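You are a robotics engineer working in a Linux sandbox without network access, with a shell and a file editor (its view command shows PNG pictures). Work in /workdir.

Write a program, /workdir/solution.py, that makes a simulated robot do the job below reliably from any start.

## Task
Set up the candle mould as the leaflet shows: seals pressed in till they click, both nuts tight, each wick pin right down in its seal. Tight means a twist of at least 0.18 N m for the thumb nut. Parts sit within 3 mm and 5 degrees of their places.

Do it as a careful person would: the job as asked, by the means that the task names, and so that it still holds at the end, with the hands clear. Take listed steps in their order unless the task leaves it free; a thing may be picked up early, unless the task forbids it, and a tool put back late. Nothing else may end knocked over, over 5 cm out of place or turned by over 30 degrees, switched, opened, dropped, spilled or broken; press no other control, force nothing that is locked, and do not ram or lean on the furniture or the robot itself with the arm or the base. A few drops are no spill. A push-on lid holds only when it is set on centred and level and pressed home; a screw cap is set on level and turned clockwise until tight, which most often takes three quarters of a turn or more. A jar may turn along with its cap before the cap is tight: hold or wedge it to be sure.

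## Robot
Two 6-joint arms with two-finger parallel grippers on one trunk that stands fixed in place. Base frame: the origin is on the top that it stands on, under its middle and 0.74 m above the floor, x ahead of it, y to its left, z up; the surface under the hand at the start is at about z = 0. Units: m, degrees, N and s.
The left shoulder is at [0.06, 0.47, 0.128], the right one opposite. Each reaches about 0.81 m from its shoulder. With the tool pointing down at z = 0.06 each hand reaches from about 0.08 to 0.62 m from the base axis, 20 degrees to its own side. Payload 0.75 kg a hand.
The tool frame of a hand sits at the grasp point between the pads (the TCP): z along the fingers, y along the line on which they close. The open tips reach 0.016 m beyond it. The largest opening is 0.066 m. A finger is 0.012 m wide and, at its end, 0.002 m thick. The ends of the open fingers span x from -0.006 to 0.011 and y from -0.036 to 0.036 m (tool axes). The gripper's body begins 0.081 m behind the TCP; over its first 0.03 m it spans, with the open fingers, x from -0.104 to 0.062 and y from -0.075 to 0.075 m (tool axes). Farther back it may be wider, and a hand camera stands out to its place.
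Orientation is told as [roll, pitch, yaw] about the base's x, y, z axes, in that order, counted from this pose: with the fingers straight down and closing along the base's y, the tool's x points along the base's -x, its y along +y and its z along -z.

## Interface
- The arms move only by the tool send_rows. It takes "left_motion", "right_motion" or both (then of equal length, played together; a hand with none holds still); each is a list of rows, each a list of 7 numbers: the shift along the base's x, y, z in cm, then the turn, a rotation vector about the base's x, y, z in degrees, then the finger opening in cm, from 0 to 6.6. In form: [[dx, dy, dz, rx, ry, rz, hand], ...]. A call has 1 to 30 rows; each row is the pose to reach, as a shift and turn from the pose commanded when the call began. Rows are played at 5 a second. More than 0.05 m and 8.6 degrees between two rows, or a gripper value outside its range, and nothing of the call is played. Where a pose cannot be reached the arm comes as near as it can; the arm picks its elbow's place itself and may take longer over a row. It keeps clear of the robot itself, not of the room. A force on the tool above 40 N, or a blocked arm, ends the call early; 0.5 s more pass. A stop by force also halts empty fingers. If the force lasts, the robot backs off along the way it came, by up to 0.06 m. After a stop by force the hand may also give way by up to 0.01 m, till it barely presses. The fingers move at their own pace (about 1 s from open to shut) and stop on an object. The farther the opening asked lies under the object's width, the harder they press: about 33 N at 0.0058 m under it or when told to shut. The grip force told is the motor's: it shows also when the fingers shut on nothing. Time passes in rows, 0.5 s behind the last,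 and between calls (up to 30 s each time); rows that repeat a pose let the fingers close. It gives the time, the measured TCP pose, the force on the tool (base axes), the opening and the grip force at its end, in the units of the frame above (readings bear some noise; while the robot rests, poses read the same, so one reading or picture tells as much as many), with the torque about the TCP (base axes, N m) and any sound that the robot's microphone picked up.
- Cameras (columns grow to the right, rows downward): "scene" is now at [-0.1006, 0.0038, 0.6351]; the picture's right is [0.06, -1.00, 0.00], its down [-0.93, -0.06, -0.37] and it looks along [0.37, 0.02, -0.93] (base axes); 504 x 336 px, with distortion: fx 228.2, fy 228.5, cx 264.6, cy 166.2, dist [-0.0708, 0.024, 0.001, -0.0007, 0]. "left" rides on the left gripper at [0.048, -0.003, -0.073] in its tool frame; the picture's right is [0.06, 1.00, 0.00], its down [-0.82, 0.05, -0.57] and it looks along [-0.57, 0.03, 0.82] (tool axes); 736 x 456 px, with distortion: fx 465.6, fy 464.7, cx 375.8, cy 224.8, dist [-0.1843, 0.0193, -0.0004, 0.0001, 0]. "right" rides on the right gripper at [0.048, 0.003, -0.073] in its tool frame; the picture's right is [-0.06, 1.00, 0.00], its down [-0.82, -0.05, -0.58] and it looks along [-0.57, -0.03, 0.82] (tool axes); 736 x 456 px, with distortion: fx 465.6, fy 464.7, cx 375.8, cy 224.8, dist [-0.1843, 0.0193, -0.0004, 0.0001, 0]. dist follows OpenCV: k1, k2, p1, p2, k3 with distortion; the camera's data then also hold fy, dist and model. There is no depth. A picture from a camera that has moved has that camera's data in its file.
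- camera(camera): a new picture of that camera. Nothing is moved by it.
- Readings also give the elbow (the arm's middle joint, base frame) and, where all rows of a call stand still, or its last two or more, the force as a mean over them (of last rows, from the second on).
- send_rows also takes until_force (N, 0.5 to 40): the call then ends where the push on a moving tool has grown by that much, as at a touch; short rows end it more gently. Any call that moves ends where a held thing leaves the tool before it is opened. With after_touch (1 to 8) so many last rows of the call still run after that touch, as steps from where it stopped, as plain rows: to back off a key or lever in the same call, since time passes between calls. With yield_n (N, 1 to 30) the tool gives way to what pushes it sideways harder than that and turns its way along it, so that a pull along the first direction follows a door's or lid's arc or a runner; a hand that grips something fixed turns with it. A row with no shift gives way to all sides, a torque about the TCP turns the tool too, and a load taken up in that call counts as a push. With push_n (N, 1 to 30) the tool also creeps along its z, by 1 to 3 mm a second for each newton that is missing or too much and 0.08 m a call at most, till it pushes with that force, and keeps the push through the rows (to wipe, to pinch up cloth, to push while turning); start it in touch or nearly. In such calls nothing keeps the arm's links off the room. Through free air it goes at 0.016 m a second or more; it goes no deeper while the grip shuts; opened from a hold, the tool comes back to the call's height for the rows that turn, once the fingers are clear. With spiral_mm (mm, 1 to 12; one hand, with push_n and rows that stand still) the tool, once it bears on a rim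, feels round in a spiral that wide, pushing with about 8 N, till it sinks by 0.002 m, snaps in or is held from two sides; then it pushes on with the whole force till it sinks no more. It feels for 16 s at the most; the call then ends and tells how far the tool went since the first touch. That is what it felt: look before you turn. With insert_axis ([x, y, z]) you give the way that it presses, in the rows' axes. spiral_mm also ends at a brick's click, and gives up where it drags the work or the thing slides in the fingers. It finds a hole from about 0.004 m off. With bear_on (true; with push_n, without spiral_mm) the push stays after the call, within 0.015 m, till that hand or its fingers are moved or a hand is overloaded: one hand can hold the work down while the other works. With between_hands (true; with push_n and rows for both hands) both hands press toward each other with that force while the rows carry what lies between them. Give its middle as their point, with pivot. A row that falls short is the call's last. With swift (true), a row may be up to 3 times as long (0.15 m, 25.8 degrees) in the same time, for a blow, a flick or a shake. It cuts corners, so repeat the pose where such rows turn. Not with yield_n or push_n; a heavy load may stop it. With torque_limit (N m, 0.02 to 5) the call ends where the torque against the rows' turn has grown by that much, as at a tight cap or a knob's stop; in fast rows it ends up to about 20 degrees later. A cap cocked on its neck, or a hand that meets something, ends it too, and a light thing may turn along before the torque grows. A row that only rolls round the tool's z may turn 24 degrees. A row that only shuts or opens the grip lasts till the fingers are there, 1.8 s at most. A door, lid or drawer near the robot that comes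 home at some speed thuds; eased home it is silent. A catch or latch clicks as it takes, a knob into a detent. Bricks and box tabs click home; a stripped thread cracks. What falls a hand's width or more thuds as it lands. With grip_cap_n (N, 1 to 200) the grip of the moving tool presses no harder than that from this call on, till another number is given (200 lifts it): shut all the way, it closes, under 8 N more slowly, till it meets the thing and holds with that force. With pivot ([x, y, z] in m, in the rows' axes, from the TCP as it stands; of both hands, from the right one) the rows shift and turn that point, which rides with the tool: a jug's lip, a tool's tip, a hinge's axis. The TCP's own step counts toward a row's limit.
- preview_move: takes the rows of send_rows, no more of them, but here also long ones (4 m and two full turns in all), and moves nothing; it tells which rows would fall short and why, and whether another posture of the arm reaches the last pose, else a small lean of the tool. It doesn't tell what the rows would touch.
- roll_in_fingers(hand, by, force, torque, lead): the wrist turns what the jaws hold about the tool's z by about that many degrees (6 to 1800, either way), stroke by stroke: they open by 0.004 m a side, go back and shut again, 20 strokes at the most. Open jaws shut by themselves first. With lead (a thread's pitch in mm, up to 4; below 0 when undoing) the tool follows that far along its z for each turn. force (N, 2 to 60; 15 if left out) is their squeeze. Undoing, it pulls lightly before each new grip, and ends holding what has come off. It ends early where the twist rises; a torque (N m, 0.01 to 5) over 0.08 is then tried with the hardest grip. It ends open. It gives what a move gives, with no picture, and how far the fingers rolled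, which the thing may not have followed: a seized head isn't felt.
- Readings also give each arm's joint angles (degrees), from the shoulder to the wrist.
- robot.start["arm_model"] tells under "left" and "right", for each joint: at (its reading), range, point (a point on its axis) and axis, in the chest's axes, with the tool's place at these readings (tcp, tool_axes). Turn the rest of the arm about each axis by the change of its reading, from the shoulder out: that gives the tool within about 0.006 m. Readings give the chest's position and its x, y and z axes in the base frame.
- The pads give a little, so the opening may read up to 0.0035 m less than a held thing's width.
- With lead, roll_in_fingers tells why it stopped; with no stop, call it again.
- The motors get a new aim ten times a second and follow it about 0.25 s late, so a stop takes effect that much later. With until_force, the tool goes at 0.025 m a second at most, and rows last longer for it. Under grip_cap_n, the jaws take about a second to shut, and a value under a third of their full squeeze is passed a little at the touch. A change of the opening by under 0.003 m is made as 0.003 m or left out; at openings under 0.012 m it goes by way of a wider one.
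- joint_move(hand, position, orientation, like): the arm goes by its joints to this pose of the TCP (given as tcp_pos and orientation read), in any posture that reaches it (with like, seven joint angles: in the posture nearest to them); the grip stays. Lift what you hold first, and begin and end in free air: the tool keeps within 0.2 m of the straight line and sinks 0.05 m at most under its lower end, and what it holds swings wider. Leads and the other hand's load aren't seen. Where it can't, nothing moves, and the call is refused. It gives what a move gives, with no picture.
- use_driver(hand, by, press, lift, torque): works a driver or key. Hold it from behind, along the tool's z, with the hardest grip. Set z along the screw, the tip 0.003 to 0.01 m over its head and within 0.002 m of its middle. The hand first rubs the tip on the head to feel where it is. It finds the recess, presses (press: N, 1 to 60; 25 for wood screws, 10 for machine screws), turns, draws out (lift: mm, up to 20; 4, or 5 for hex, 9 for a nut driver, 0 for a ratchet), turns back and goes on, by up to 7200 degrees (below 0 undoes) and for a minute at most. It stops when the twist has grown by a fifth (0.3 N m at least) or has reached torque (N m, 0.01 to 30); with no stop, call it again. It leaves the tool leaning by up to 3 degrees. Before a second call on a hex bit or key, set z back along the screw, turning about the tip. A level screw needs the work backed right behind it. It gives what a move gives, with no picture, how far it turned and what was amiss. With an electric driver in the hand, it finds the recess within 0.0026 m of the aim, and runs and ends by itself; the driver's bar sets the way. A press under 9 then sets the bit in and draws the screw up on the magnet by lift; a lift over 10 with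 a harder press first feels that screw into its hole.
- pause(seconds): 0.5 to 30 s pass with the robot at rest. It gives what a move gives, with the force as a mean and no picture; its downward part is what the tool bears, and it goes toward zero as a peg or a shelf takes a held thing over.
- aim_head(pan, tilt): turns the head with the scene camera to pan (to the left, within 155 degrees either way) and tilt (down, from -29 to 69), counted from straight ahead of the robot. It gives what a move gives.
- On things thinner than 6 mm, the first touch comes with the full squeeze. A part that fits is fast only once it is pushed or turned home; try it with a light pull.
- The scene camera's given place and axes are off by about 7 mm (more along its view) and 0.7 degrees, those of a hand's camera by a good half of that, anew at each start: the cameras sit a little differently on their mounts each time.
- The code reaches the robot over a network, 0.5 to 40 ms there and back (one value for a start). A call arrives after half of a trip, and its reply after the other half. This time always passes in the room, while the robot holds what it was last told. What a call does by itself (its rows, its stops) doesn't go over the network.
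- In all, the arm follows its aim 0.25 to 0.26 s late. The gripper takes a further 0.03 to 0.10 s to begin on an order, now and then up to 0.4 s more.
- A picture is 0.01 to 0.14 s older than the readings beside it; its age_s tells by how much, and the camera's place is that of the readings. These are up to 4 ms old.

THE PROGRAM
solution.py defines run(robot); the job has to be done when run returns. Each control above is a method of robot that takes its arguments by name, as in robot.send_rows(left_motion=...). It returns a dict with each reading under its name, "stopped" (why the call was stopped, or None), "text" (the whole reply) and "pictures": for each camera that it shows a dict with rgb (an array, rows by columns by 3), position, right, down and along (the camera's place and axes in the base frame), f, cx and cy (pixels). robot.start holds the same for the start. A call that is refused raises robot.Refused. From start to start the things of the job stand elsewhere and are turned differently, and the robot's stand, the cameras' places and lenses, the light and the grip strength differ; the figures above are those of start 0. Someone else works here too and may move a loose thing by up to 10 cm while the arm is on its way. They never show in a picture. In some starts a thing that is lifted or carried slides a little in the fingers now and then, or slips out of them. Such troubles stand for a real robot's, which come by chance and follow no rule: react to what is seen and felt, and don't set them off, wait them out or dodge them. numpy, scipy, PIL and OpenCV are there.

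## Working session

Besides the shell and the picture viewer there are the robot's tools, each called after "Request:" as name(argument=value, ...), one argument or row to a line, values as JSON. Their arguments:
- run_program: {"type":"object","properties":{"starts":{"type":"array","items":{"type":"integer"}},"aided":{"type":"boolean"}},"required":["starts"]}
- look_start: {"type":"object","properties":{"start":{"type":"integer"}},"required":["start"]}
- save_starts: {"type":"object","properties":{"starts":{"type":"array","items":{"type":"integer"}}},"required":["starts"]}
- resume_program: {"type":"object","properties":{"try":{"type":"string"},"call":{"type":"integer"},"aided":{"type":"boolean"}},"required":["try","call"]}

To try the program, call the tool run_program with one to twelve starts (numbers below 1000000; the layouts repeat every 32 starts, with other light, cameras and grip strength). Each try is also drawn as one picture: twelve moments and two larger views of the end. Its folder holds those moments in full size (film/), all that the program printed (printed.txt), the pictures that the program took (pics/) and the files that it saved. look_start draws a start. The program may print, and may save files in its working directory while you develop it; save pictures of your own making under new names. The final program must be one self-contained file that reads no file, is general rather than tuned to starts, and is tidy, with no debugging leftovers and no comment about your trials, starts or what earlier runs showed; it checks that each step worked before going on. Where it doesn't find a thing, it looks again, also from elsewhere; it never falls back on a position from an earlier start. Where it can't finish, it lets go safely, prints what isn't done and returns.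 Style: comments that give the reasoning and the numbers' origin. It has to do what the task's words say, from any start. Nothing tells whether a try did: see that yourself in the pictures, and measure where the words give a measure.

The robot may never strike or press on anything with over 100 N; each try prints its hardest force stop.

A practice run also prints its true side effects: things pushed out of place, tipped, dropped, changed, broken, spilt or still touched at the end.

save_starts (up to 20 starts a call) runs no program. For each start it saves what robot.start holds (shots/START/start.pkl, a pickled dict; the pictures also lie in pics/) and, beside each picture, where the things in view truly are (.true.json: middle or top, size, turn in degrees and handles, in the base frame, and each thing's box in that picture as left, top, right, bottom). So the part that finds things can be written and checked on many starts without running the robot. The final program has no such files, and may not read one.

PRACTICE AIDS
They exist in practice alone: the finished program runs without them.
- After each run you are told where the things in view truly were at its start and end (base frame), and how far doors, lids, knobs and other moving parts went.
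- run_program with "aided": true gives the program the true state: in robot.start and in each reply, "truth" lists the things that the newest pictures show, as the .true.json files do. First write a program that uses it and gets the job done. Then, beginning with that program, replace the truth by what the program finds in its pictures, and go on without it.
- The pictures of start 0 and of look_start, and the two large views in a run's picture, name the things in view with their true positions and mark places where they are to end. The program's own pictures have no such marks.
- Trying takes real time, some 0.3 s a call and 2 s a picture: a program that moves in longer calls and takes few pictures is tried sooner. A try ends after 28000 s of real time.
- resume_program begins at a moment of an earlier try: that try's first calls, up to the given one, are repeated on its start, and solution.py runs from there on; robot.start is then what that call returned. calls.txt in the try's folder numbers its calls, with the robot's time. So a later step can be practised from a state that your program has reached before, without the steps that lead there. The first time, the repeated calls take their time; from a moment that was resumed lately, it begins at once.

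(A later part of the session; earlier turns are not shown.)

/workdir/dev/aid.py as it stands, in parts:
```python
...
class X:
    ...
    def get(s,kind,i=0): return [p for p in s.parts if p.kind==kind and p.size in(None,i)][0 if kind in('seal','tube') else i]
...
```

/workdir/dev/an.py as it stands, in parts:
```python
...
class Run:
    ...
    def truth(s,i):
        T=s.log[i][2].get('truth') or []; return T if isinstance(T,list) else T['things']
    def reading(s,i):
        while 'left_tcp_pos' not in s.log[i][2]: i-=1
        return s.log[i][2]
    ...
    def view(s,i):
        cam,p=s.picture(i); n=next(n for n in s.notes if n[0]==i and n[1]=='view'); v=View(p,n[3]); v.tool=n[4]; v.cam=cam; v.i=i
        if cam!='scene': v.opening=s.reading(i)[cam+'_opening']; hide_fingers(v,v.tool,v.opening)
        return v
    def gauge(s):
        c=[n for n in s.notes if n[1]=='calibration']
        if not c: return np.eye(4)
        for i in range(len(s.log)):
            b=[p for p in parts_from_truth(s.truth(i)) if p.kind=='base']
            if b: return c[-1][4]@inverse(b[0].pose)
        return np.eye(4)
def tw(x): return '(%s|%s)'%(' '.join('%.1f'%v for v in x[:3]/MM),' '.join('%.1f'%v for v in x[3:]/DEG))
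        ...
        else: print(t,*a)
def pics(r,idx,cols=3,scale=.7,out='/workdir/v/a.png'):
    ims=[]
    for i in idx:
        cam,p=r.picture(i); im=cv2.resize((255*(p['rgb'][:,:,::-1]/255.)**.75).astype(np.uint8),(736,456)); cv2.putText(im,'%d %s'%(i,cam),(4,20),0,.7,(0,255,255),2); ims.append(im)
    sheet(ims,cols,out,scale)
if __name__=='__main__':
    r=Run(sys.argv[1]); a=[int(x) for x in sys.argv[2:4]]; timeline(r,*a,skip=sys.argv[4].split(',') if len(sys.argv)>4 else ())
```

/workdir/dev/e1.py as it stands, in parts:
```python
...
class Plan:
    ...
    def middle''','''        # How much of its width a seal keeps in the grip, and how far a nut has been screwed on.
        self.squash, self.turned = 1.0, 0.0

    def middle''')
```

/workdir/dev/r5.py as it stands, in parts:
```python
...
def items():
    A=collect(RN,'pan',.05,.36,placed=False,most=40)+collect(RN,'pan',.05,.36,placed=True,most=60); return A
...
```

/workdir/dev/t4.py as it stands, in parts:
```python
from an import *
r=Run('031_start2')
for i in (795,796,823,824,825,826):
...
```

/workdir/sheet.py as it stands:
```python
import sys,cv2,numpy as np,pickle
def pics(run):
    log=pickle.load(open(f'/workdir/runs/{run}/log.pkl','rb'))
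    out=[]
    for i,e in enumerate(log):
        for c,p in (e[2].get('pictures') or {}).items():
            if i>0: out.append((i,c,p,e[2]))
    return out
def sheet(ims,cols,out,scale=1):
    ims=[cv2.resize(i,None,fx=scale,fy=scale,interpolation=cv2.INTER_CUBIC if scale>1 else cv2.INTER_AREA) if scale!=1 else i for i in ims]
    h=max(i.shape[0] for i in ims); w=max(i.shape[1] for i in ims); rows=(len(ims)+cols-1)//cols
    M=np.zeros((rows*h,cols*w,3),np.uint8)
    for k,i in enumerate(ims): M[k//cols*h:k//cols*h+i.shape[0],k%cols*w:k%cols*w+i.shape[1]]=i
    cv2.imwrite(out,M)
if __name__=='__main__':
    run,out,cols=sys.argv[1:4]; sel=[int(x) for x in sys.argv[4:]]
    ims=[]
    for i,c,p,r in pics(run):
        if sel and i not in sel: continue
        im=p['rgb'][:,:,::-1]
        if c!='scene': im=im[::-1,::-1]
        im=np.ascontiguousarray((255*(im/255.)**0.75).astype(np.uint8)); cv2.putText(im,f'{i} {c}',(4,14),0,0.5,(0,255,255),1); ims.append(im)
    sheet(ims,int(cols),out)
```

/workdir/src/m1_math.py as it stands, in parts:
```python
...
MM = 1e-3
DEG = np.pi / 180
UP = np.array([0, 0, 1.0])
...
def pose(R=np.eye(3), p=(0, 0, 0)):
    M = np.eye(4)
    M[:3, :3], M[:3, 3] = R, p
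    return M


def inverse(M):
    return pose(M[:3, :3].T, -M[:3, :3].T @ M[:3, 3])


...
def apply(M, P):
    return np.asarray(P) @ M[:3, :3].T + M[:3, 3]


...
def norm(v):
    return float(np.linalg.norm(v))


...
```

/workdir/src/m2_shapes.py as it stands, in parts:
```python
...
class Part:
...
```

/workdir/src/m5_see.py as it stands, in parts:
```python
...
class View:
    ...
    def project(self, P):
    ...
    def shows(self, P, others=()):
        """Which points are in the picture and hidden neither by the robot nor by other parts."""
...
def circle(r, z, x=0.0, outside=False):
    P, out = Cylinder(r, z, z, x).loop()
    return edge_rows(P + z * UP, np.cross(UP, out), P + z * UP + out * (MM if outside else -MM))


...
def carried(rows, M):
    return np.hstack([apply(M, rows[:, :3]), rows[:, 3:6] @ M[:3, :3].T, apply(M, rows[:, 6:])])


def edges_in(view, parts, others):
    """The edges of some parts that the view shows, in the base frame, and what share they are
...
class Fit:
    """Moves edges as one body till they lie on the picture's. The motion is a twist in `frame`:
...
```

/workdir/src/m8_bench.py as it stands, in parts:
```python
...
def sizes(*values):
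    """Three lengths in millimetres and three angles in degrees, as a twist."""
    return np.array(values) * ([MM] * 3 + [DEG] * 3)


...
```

```bash
cd /workdir/dev && cat lib.py | head -60; cat > nm.py <<'E'
from an import *
import os
def overlay(v,parts,centre,half=60,zoom=6):
    c=v.project(centre); x0,y0=int(c[0])-half,int(c[1])-half
    im=cv2.copyMakeBorder((255*(v.rgb[:,:,::-1]/255.)**.75).astype(np.uint8),200,200,200,200,0)[y0+200:y0+200+2*half,x0+200:x0+200+2*half]
    im=cv2.resize(im,None,fx=zoom,fy=zoom,interpolation=cv2.INTER_CUBIC)
    for cue,rows in edges_in(v,parts,[])[0]:
        for u in v.project(rows[:,:3]): cv2.circle(im,tuple(np.int32((u-(x0,y0)+.5)*zoom).tolist()),1,(255,0,0),-1)
    return im
if __name__=='__main__':
  ims=[]
  for s in('13','10'):
    r=Run('031_start'+s)
    for kind in('measure','grasp'):
        n=[n for n in r.notes if n[1]==kind and n[2]=='nut'][0]; v=r.view(n[0]); p=Part('nut',None,n[6]); p.held=kind=='grasp'
        ims.append(overlay(v,[p],p.middle(),90 if p.held else 60,4 if p.held else 6))
  sheet(ims,2,'/workdir/v/a.png',1)
E
python3 nm.py
```

```text
import glob,sys,json,pickle
sys.path.insert(0,'/workdir')
for f in sorted(glob.glob('/workdir/src/m*.py')): exec(compile(open(f).read(),f,'exec'))
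np.set_printoptions(linewidth=200,suppress=True,precision=2)
from sheet import sheet
```

View /workdir/v/a.png

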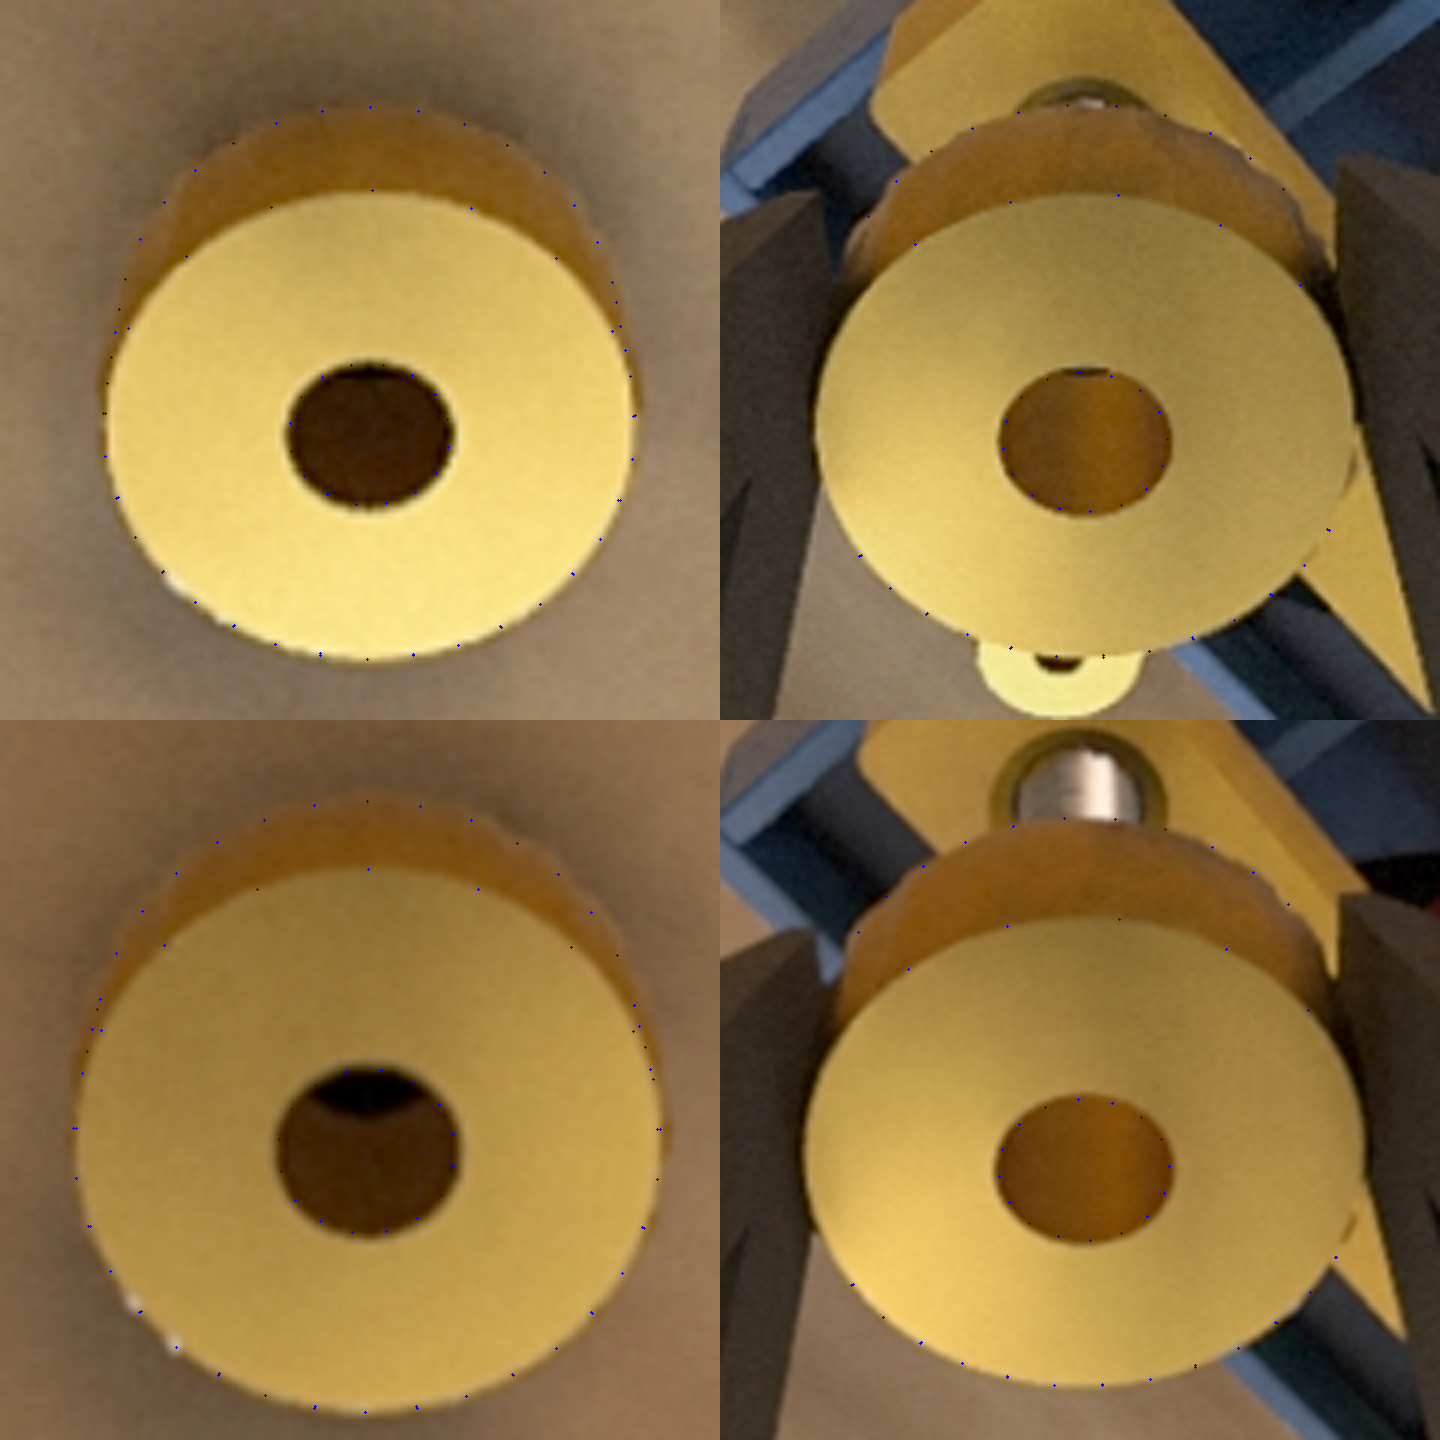

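```bash
cd /workdir/dev && cat > nc.py <<'E'
from an import *
import os
data=[]
for d in sorted(glob.glob('/workdir/runs/031_*')):
    r=Run(os.path.basename(d)); G=r.gauge()
    for n in r.notes:
        if n[1]=='measure' and n[2]=='nut' and n[4]>.5:
            v=r.view(n[0]); v.cues={k:v.cues[k] for k in('any','dark','yellow')}
            T=[t for t in r.truth(n[0]) if t['name']=='thumb nut']; t=min(T,key=lambda t:norm(apply(G,t['centre'])-n[6][:3,3]))
            data.append((v,n[6],apply(G,t['centre'])-8*MM*UP,t['centre'][2]>.1))
print(len(data))
for v,at,true,post in data:
    out=[]
    # centre of the top from hole and rim on the plane z = true top
    p=pose(p=np.r_[at[:2,3],true[2] if post else 0.])
    if post: continue
    def radial(r,z,cue,sel=None,frame=p):
        rows=carried(np.vstack([circle(r,z)]),frame); rows=rows[v.shows(rows[:,:3])]
        if sel is not None: rows=rows[sel(rows)]
        f=Fit(v,[(cue,rows)],frame,sizes(3,3,0,0,0,0)+1e-6,sizes(2,2,0,0,0,0),(4,3,2)); 
        scale=norm(frame[:3,3]+z*UP-v.pose[:3,3])/v.focal[0]
        return f.motion@frame,r/MM+np.average(f.left,weights=f.w)*scale/MM,f.support
    c,rt,s1=radial(13.3*MM,16*MM,'any'); c2,rh,s2=radial(4.2*MM,16*MM,'dark',frame=c)
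    eye=v.pose[:3,3]; near=lambda rows:((rows[:,:2]-c[:2,3])@(eye-c[:3,3])[:2])>.4*.0135*norm((eye-c[:3,3])[:2])
    a=(eye-c[:3,3]); el=np.arctan2(a[2],norm(a[:2]))/DEG; u=-a[:2]/norm(a[:2])
    e=(c[:2,3]-true[:2])/MM
    print('dist %.0f elev %.0f rtop %.2f (%.2f) rhole %.2f (%.2f) hole-rim %s err along %.1f across %.1f | old along %.1f z %.1f'%(norm(a)/MM,el,rt,s1,rh,s2,((c2-c)[:2,3]/MM).round(2),e@u,np.cross(u,e),(at[:2,3]-true[:2])@u/MM,at[2,3]/MM))
E
python3 nc.py 2>&1 | grep -v Warn
```

```text
  print('dist %.0f elev %.0f rtop %.2f (%.2f) rhole %.2f (%.2f) hole-rim %s err along %.1f across %.1f | old along %.1f z %.1f'%(norm(a)/MM,el,rt,s1,rh,s2,((c2-c)[:2,3]/MM).round(2),e@u,np.cross(u,e),(at[:2,3]-true[:2])@u/MM,at[2,3]/MM))
44
dist 144 elev 70 rtop 13.29 (0.98) rhole 4.24 (0.99) hole-rim [-0.01  0.02] err along -1.1 across -0.5 | old along -1.3 z 0.3
dist 144 elev 70 rtop 13.28 (1.00) rhole 4.22 (1.00) hole-rim [-0.01  0.01] err along -0.6 across -0.7 | old along -0.9 z 0.6
dist 147 elev 51 rtop 13.29 (0.71) rhole 4.23 (0.99) hole-rim [ 0.08 -0.01] err along -0.9 across -1.3 | old along -2.2 z 1.2
dist 146 elev 71 rtop 13.30 (0.95) rhole 4.28 (0.96) hole-rim [-0.05 -0.01] err along -0.2 across -0.1 | old along -0.6 z 0.8
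dist 145 elev 70 rtop 13.27 (0.85) rhole 4.25 (0.99) hole-rim [-0.01 -0.02] err along -0.1 across -0.0 | old along -0.8 z 1.3
dist 154 elev 63 rtop 13.31 (0.99) rhole 4.24 (0.99) hole-rim [ 0.   -0.04] err along -0.3 across -0.7 | old along -1.0 z 1.1
dist 152 elev 83 rtop 13.38 (0.65) rhole 4.27 (0.97) hole-rim [ 0.02 -0.07] err along 0.9 across 0.0 | old along 0.7 z 1.9
dist 161 elev 63 rtop 13.28 (0.79) rhole 4.21 (1.00) hole-rim [0.04 0.  ] err along -0.9 across -0.4 | old along -1.9 z 1.5
dist 156 elev 65 rtop 13.32 (0.99) rhole 4.24 (0.99) hole-rim [-0.01 -0.01] err along 0.2 across 0.1 | old along -0.6 z 1.3
dist 150 elev 84 rtop 13.36 (0.68) rhole 4.27 (0.90) hole-rim [ 0.01 -0.02] err along 0.2 across 0.2 | old along -0.1 z 1.9
dist 149 elev 64 rtop 13.28 (0.96) rhole 4.24 (0.99) hole-rim [-0.01 -0.03] err along -1.2 across 0.1 | old along -2.0 z 1.1
dist 150 elev 63 rtop 13.28 (0.95) rhole 4.24 (0.99) hole-rim [-0.03 -0.05] err along -1.0 across 0.5 | old along -1.7 z 0.9
dist 149 elev 63 rtop 13.30 (0.95) rhole 4.24 (0.99) hole-rim [-0.01 -0.04] err along -0.9 across 0.3 | old along -1.7 z 1.3
dist 149 elev 63 rtop 13.26 (0.94) rhole 4.24 (0.99) hole-rim [-0.   -0.04] err along -0.8 across 0.2 | old along -1.7 z 1.2
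dist 152 elev 66 rtop 13.30 (0.92) rhole 4.17 (0.99) hole-rim [-0.04  0.03] err along -0.5 across 0.0 | old along -0.9 z 0.8
dist 152 elev 64 rtop 13.36 (0.98) rhole 4.15 (0.99) hole-rim [0.   0.01] err along -0.6 across -0.7 | old along -1.5 z 1.4
dist 146 elev 59 rtop 13.29 (1.00) rhole 4.14 (0.98) hole-rim [ 0.01 -0.04] err along -1.8 across 0.0 | old along -2.5 z 0.9
dist 147 elev 64 rtop 13.29 (0.96) rhole 4.24 (0.99) hole-rim [ 0.01 -0.01] err along 0.3 across 0.0 | old along -0.3 z 0.9
dist 152 elev 65 rtop 13.33 (0.99) rhole 4.28 (0.97) hole-rim [ 0.   -0.01] err along -0.5 across -0.1 | old along -1.3 z 1.4
dist 151 elev 64 rtop 13.35 (0.87) rhole 4.32 (0.94) hole-rim [-0.01 -0.05] err along -0.1 across 0.1 | old along -1.2 z 1.9
dist 140 elev 70 rtop 13.28 (0.87) rhole 4.27 (0.98) hole-rim [0.01 0.  ] err along -1.0 across -0.2 | old along -1.5 z 0.9
dist 164 elev 64 rtop 13.29 (0.94) rhole 4.29 (0.96) hole-rim [ 0.   -0.03] err along -1.1 across 0.7 | old along -1.8 z 1.2
dist 159 elev 52 rtop 13.31 (0.99) rhole 4.24 (0.99) hole-rim [-0.01  0.  ] err along -2.1 across 0.6 | old along -3.6 z 1.4
dist 148 elev 64 rtop 13.25 (0.94) rhole 4.24 (0.99) hole-rim [-0.   -0.01] err along -1.3 across -0.2 | old along -1.9 z 0.8
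dist 144 elev 68 rtop 13.38 (0.94) rhole 4.23 (0.99) hole-rim [ 0.03 -0.01] err along -1.3 across -0.7 | old along -1.8 z 1.3
dist 145 elev 51 rtop 13.33 (0.85) rhole 4.17 (0.99) hole-rim [-0.03  0.01] err along -1.6 across 0.5 | old along -3.2 z 1.5
dist 154 elev 65 rtop 13.22 (0.84) rhole 4.25 (0.99) hole-rim [-0.02  0.05] err along -0.9 across -0.3 | old along -1.2 z 0.1
dist 145 elev 65 rtop 13.38 (0.96) rhole 4.23 (1.00) hole-rim [-0. -0.] err along 0.2 across 0.2 | old along -0.7 z 1.6
dist 147 elev 61 rtop 13.40 (0.95) rhole 4.21 (1.00) hole-rim [ 0.02 -0.02] err along -0.2 across -0.1 | old along -1.6 z 2.0
dist 153 elev 65 rtop 13.27 (0.96) rhole 4.24 (0.99) hole-rim [ 0.03 -0.06] err along -0.4 across 0.1 | old along -1.0 z 0.9
```

```bash
cd /workdir/dev && cat > nc2.py <<'E'
from an import *
import os
res={}
for d in sorted(glob.glob('/workdir/runs/031_*')):
    r=Run(os.path.basename(d)); G=r.gauge(); seen=set()
    for n in r.notes:
        if n[1] in('measure','grasp') and n[2]=='nut' and n[0] not in seen:
            seen.add(n[0]); v=r.view(n[0]); at=n[6]
            T=[t for t in r.truth(n[0]) if t['name']=='thumb nut']; t=min(T,key=lambda t:norm(apply(G,t['centre'])-at[:3,3]))
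            if t['tilt']>1: continue
            true=apply(G,t['centre']); cls='hand' if n[1]=='grasp' else 'post' if true[2]>.1 else 'table'
            frame=pose(p=apply(at,16*MM*UP))
            rows=[carried(circle(x*MM,0),frame) for x in(13.3,4.24)]; rows=[x[v.shows(x[:,:3])] for x in rows]
            f=Fit(v,[('any',x) for x in rows],frame,sizes(5,5,5,0,0,0)+1e-6,sizes(2,2,2,0,0,0),(4,3,2,2))
            if f.support<.6: continue
            c=(f.motion@frame)[:3,3]; eye=v.pose[:3,3]; a=c-eye; u=a[:2]/norm(a[:2])
            # knurl: near-side silhouette
            F=f.motion@frame; out=[]
            res.setdefault(cls,[]).append([(c-true)[:2]@u/MM,(c-true)[2]/MM,norm(a[:2])/MM,a[2]/MM,(c-true)[:2]@(-u[1],u[0])/MM])
for cls,R in res.items():
    R=np.array(R); s=-(R[:,0]@R[:,2])/(R[:,2]@R[:,2])
    print(cls,len(R),'mean',R.mean(0),'sd',R.std(0),'scale %.4f r %.2f'%(s,13.3*(1+s)),'top above centre %.2f'%(R[:,1]+s*R[:,3]).mean())
E
python3 nc2.py 2>&1 | grep -v Warn
```

```text
table 30 mean [  -0.69    8.11   62.77 -118.66   -0.09] sd [ 0.63  0.48 17.26  8.07  0.43] scale 0.0119 r 13.46 top above centre 6.70
hand 35 mean [ -0.38   7.93  50.32 -73.68  -0.12] sd [ 0.62  0.53 10.47  7.04  0.37] scale 0.0074 r 13.40 top above centre 7.39
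post 14 mean [  -0.52    7.96   46.92 -101.9    -0.03] sd [0.44 0.25 3.81 6.87 0.33] scale 0.0109 r 13.44 top above centre 6.86
```

```bash
cd /workdir/dev && cat > nc3.py <<'E'
from an import *
import os
R=[]
for d in sorted(glob.glob('/workdir/runs/031_*')):
    r=Run(os.path.basename(d)); G=r.gauge(); seen=set()
    for n in r.notes:
        if n[1] in('measure','grasp') and n[2]=='nut' and n[0] not in seen:
            seen.add(n[0]); v=r.view(n[0]); at=n[6]
            T=[t for t in r.truth(n[0]) if t['name']=='thumb nut']; t=min(T,key=lambda t:norm(apply(G,t['centre'])-at[:3,3]))
            if t['tilt']>0: continue
            frame=pose(p=apply(at,16*MM*UP))
            rows=[carried(circle(x*MM,0),frame) for x in(13.3,4.24)]; rows=[x[v.shows(x[:,:3])] for x in rows]
            f=Fit(v,[('any',x) for x in rows],frame,sizes(5,5,5,0,0,0)+1e-6,sizes(2,2,2,0,0,0),(4,3,2,2))
            if f.support<.6: continue
            F=f.motion@frame; eye=apply(inverse(F),v.pose[:3,3])
            rows=circle(13.6*MM,-10.5*MM); c=rows[:,:2]@eye[:2]/13.6/MM/norm(eye[:2]); keep=(rows[:,:2]@eye[:2]>(13.6*MM)**2*1.3)
            rows=carried(rows[keep],F); c=c[keep]; s=v.shows(rows[:,:3])
            if s.sum()<8: continue
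            g=Fit(v,[('any',rows[s])],F,np.zeros(6)+1e-7,np.zeros(6),(4,))
            off=g.left*norm(eye)/v.focal[0]/MM; el=np.arctan2(eye[2]+.0105,norm(eye[:2]))
            for o,cc,w in zip(off,c[s],g.w):
                if w>.3: R.append((o,cc,el))
R=np.array(R)
for lo,hi in((0,55),(55,62),(62,68),(68,90)):
    for a,b in((0,.6),(.6,.85),(.85,1.1)):
        m=(R[:,2]>lo*DEG)&(R[:,2]<hi*DEG)&(R[:,1]>a)&(R[:,1]<b)
        if m.any(): print(lo,hi,a,b,m.sum(),'%.2f'%np.median(R[m,0]))
E
python3 nc3.py 2>&1 | grep -v Warn
```

```text
0 55 0 0.6 22 0.04
0 55 0.6 0.85 20 0.09
0 55 0.85 1.1 31 0.18
55 62 0 0.6 36 0.04
55 62 0.6 0.85 73 0.11
55 62 0.85 1.1 105 0.12
62 68 0 0.6 91 0.04
62 68 0.6 0.85 110 0.04
62 68 0.85 1.1 167 0.06
68 90 0 0.6 27 -0.02
68 90 0.6 0.85 42 0.11
68 90 0.85 1.1 66 0.08
```

```bash
cd /workdir/dev && cat > t5.py <<'E'
from an import *
r=Run('031_start6')
i0=[n[0] for n in r.notes if n[1]=='stroke'][0]
N={}
for n in r.notes: N.setdefault(n[0],[]).append(n)
t=0
for i in range(i0+30,i0+75):
    name,k,R=r.log[i]
    if 'time' not in R: continue
    h=[h for h in('left','right') if h+'_motion' in k or k.get('hand')==h][0]
    print(i,name[:4],h[0],'rows',len(k.get(h+'_motion',[])),'%.1fs'%(R['time']-t),np.round(np.array(R[h+'_tcp_pos'])*1000,1),R[h+'_joint angles'][-1],'o%.0f'%(R[h+'_opening']*1000),[(n[1],n[3],tw(n[4])) if n[1]=='settle' else n[1] for n in N.get(i,[])]); t=R['time']
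print([(n[0],r.reading(n[0])['time'],n[2],np.round(n[3],2)) for n in r.notes if n[1]=='level'])
for s in (2,6,9,10,11,15,16):
    r=Run('031_start%d'%s)
    for h in('left','right'):
        S=[n for n in r.notes if n[1]=='stroke' and n[2]==h]
        print(s,h,' '.join('%d:%.2f'%(n[4]/DEG,n[5][2]) for n in S[8::3]), 'end %d'%(S[-1][4]/DEG))
E
python3 t5.py
```

```text
421 send r rows 2 719.5s [ 302.4 -119.9  163.5] 51.2 o26 []
422 send r rows 7 1.9s [ 302.3 -119.8  163.2] 164.7 o26 ['stroke']
423 send l rows 2 0.9s [302.5  65.7 165. ] 50.2 o26 []
424 send l rows 2 1.1s [301.8  65.5 165.1] 50.2 o38 [('settle', 0, '(1.7 -1.1 -0.1|-0.2 -0.5 -0.0)')]
425 send l rows 7 2.0s [302.7  65.9 165. ] 161.1 o38 []
426 send l rows 6 1.7s [302.7  63.6 164.8] 161.2 o38 []
427 send l rows 6 1.7s [303.   63.4 165.1] 161.2 o38 []
428 send l rows 6 1.7s [304.1  64.3 166.4] 161.0 o38 [('settle', 3, '(-0.7 0.2 -1.4|0.1 0.1 0.1)')]
429 send l rows 2 1.2s [304.   64.2 166.4] 161.0 o27 []
430 send l rows 7 1.9s [302.3  65.4 166. ] 50.3 o26 ['stroke']
431 send r rows 2 0.9s [ 302.3 -119.7  163.2] 165.1 o26 []
432 send r rows 2 1.1s [ 302.7 -119.9  163.4] 165.1 o38 [('settle', 0, '(-0.2 0.9 0.1|0.5 0.3 -0.3)')]
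433 send r rows 7 2.0s [ 302.4 -120.2  163.3] 51.0 o38 []
434 send r rows 6 1.7s [ 303.6 -118.2  164.5] 50.4 o38 []
435 send r rows 6 1.7s [ 302.1 -119.1  163.2] 50.9 o38 [('settle', 2, '(0.4 -0.0 0.2|0.1 0.0 -0.1)')]
436 send r rows 2 1.1s [ 302.3 -119.9  163. ] 50.9 o27 []
437 send r rows 7 2.0s [ 302.4 -119.8  162.7] 165.1 o27 ['stroke']
438 send l rows 2 0.9s [302.3  65.4 166. ] 50.2 o26 []
439 send l rows 2 2.0s [302.3  65.4 166.1] 50.2 o39 [('settle', 0, '(1.1 -1.0 -1.5|-0.2 -0.2 0.0)')]
440 send l rows 7 1.9s [302.6  66.1 166.4] 160.8 o39 []
441 send l rows 6 1.7s [303.5  64.8 164.2] 161.0 o39 [('settle', 1, '(-0.1 -0.4 0.4|0.1 0.2 -0.2)')]
442 send l rows 2 1.2s [303.7  64.9 164.2] 161.0 o27 []
443 send l rows 7 1.9s [303.3  65.2 163.9] 50.8 o27 ['stroke']
444 send r rows 2 0.9s [ 302.4 -119.7  162.7] 165.1 o27 []
445 send r rows 2 1.1s [ 303. -120.  163.] 165.1 o38 [('settle', 0, '(-0.5 0.9 0.1|0.5 0.1 -0.1)')]
446 send r rows 7 2.0s [ 302.1 -119.6  163.5] 50.8 o38 []
447 send r rows 6 1.7s [ 302.6 -120.1  162.3] 50.2 o38 []
448 send r rows 6 1.7s [ 302.6 -117.8  163.5] 50.9 o38 []
449 send r rows 6 1.8s [ 302.  -119.5  162.5] 50.7 o38 [('settle', 3, '(0.5 0.4 0.5|0.2 -0.1 -0.2)')]
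450 send r rows 2 1.1s [ 301.9 -120.   162.5] 50.9 o27 []
451 send r rows 7 1.9s [ 302.3 -119.4  162.2] 165.0 o27 ['stroke']
452 send l rows 2 0.9s [303.3  65.3 163.9] 50.7 o27 []
453 send l rows 2 1.6s [303.4  65.3 163.9] 50.7 o38 [('settle', 0, '(-0.0 -0.9 0.4|0.1 0.2 0.0)')]
454 send l rows 7 1.9s [303.9  65.1 164. ] 161.0 o38 []
455 send l rows 6 1.7s [303.3  64.5 164.7] 161.8 o38 [('settle', 1, '(0.0 -0.0 -0.4|0.2 0.3 -0.6)')]
456 send l rows 2 1.2s [303.4  64.6 164.8] 161.6 o26 []
457 send l rows 7 1.9s [302.9  65.5 164.5] 50.4 o26 ['stroke']
458 send r rows 2 0.9s [ 302.3 -119.4  162.2] 165.2 o27 []
459 send r rows 2 1.6s [ 302.4 -120.   162.6] 165.7 o38 [('settle', 0, '(0.1 1.1 0.1|0.9 0.1 -0.3)')]
460 send r rows 7 1.9s [ 302.5 -119.3  163.8] 50.3 o38 [('settle', 0, '(0.0 0.3 -1.1|0.7 0.1 -0.3)')]
461 send r rows 2 1.3s [ 303.3 -119.7  163.8] 50.3 o27 []
462 send r rows 7 2.0s [ 302.  -120.6  163.8] 164.7 o27 ['stroke']
463 send l rows 2 0.9s [302.9  65.5 164.5] 50.0 o26 []
464 send l rows 2 2.0s [303.   65.5 164.6] 50.0 o38 [('settle', 0, '(0.4 -1.0 -0.7|0.1 0.1 0.0)')]
465 send l rows 7 1.9s [303.2  65.4 164.7] 160.7 o38 []
[(696, 1108.0, 0.12, array([0.14, 0.12])), (708, 1119.2, 0.18, array([0.2 , 0.18])), (725, 1138.9, 0.24, array([0.25, 0.25])), (733, 1146.3, 0.3, array([0.3, 0.3]))]
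2 left 1149:0.00 1491:0.05 1832:0.10 2020:0.00 2038:0.09 2056:0.05 2074:0.04 2092:0.11 2110:0.09 2128:0.01 2146:0.03 2163:0.09 2180:0.20 2186:0.20 2191:0.17 2196:0.21 2201:0.30 2205:0.30 end 2208
2 right 1123:0.05 1456:0.07 1791:0.05 2020:0.04 2038:0.04 2056:0.03 2074:0.08 2091:0.10 2109:0.04 2127:0.06 2145:0.08 2162:0.04 2180:0.11 2198:0.17 2202:0.15 2208:0.18 2212:0.23 2217:0.10 2223:0.20 2228:0.28 2234:0.27 end 2237
6 left 1113:0.00 1444:0.06 1773:0.07 2015:0.06 2033:0.08 2051:0.05 2069:0.06 2086:0.09 2104:0.02 2122:0.03 2140:0.05 2157:0.13 2170:0.14 2176:0.16 2182:0.19 2188:0.23 2192:0.19 2197:0.23 2202:0.28 end 2206
6 right 1147:0.07 1489:0.08 1829:0.04 2022:0.02 2040:0.04 2057:0.08 2075:0.04 2093:0.11 2111:0.13 2129:0.02 2147:0.06 2164:0.13 2182:0.16 2187:0.25 2191:0.29 2195:0.33 end 2197
9 left 1157:0.05 1500:0.06 1845:0.05 2021:0.04 2039:0.02 2057:0.04 2074:0.04 2092:0.06 2110:0.05 2128:0.03 2145:0.08 2163:0.14 2168:0.18 2173:0.15 2178:0.18 2184:0.20 2190:0.25 2195:0.13 2201:0.16 2206:0.22 2212:0.29 end 2215
9 right 1130:0.04 1464:0.03 1800:0.05 2021:0.03 2039:0.02 2057:0.06 2075:0.06 2093:0.01 2111:0.07 2128:0.03 2146:0.10 2164:0.11 2177:0.14 2182:0.14 2188:0.21 2194:0.04 2198:0.19 2203:0.24 2208:0.29 2212:0.09 2218:0.19 2223:0.30 end 2223
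10 left 1120:0.08 1453:0.11 1787:0.07 2016:0.02 2035:0.05 2052:0.01 2070:0.05 2088:0.04 2106:0.07 2124:0.07 2142:0.06 2160:0.08 2177:0.14 2186:0.21 2191:0.26 2196:0.27 2202:0.26 end 2203
10 right 1141:0.08 1482:0.02 1823:0.06 2021:0.03 2039:0.04 2057:-0.01 2074:0.03 2092:0.08 2111:0.06 2129:0.04 2147:0.00 2164:0.10 2181:0.11 2190:0.21 2194:0.24 2199:0.27 end 2203
11 left 1112:0.09 1441:0.01 1772:0.04 2015:0.03 2033:0.07 2051:0.07 2069:0.04 2087:0.04 2105:0.03 2123:0.08 2140:0.06 2158:0.08 2176:0.11 2184:0.14 2189:0.24 2193:0.13 2199:0.19 2203:0.20 2209:0.26 2213:0.31 end 2215
11 right 1149:0.05 1492:0.03 1835:0.05 2021:0.07 2039:0.04 2057:0.06 2075:0.02 2093:0.04 2110:0.03 2128:0.06 2146:0.04 2163:0.02 2181:0.08 2198:0.15 2204:0.17 2209:0.21 2215:0.19 2220:0.15 2225:0.26 2230:0.26 2235:0.34 2240:0.35 end 2240
15 left 1124:0.05 1459:0.09 1793:0.08 2020:0.07 2038:0.02 2056:0.06 2075:0.11 2093:0.04 2110:0.09 2128:0.07 2146:0.07 2163:0.13 2176:0.17 2181:0.22 2185:0.31 end 2189
15 right 1165:0.06 1513:0.04 1864:0.07 2021:0.05 2039:0.02 2057:0.05 2075:0.06 2093:0.07 2110:0.09 2128:0.04 2147:0.06 2164:0.11 2182:0.16 2187:0.18 2191:0.26 2197:0.20 2202:0.31 end 2205
16 left 1095:0.13 1421:0.10 1748:0.02 2016:0.06 2033:0.06 2052:0.06 2069:0.08 2087:0.04 2105:0.09 2122:0.06 2140:0.06 2158:0.09 2174:0.12 2184:0.17 2189:0.18 2195:0.19 2199:0.27 2204:0.29 2209:0.27 2215:0.37 end 2215
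16 right 1070:0.06 1388:0.06 1705:0.07 2015:0.07 2032:0.05 2050:0.09 2068:0.11 2086:0.04 2104:0.03 2121:0.05 2139:0.02 2157:0.09 2174:0.15 2179:0.18 2183:0.22 2189:0.24 2194:0.27 2199:0.26 end 2201
```

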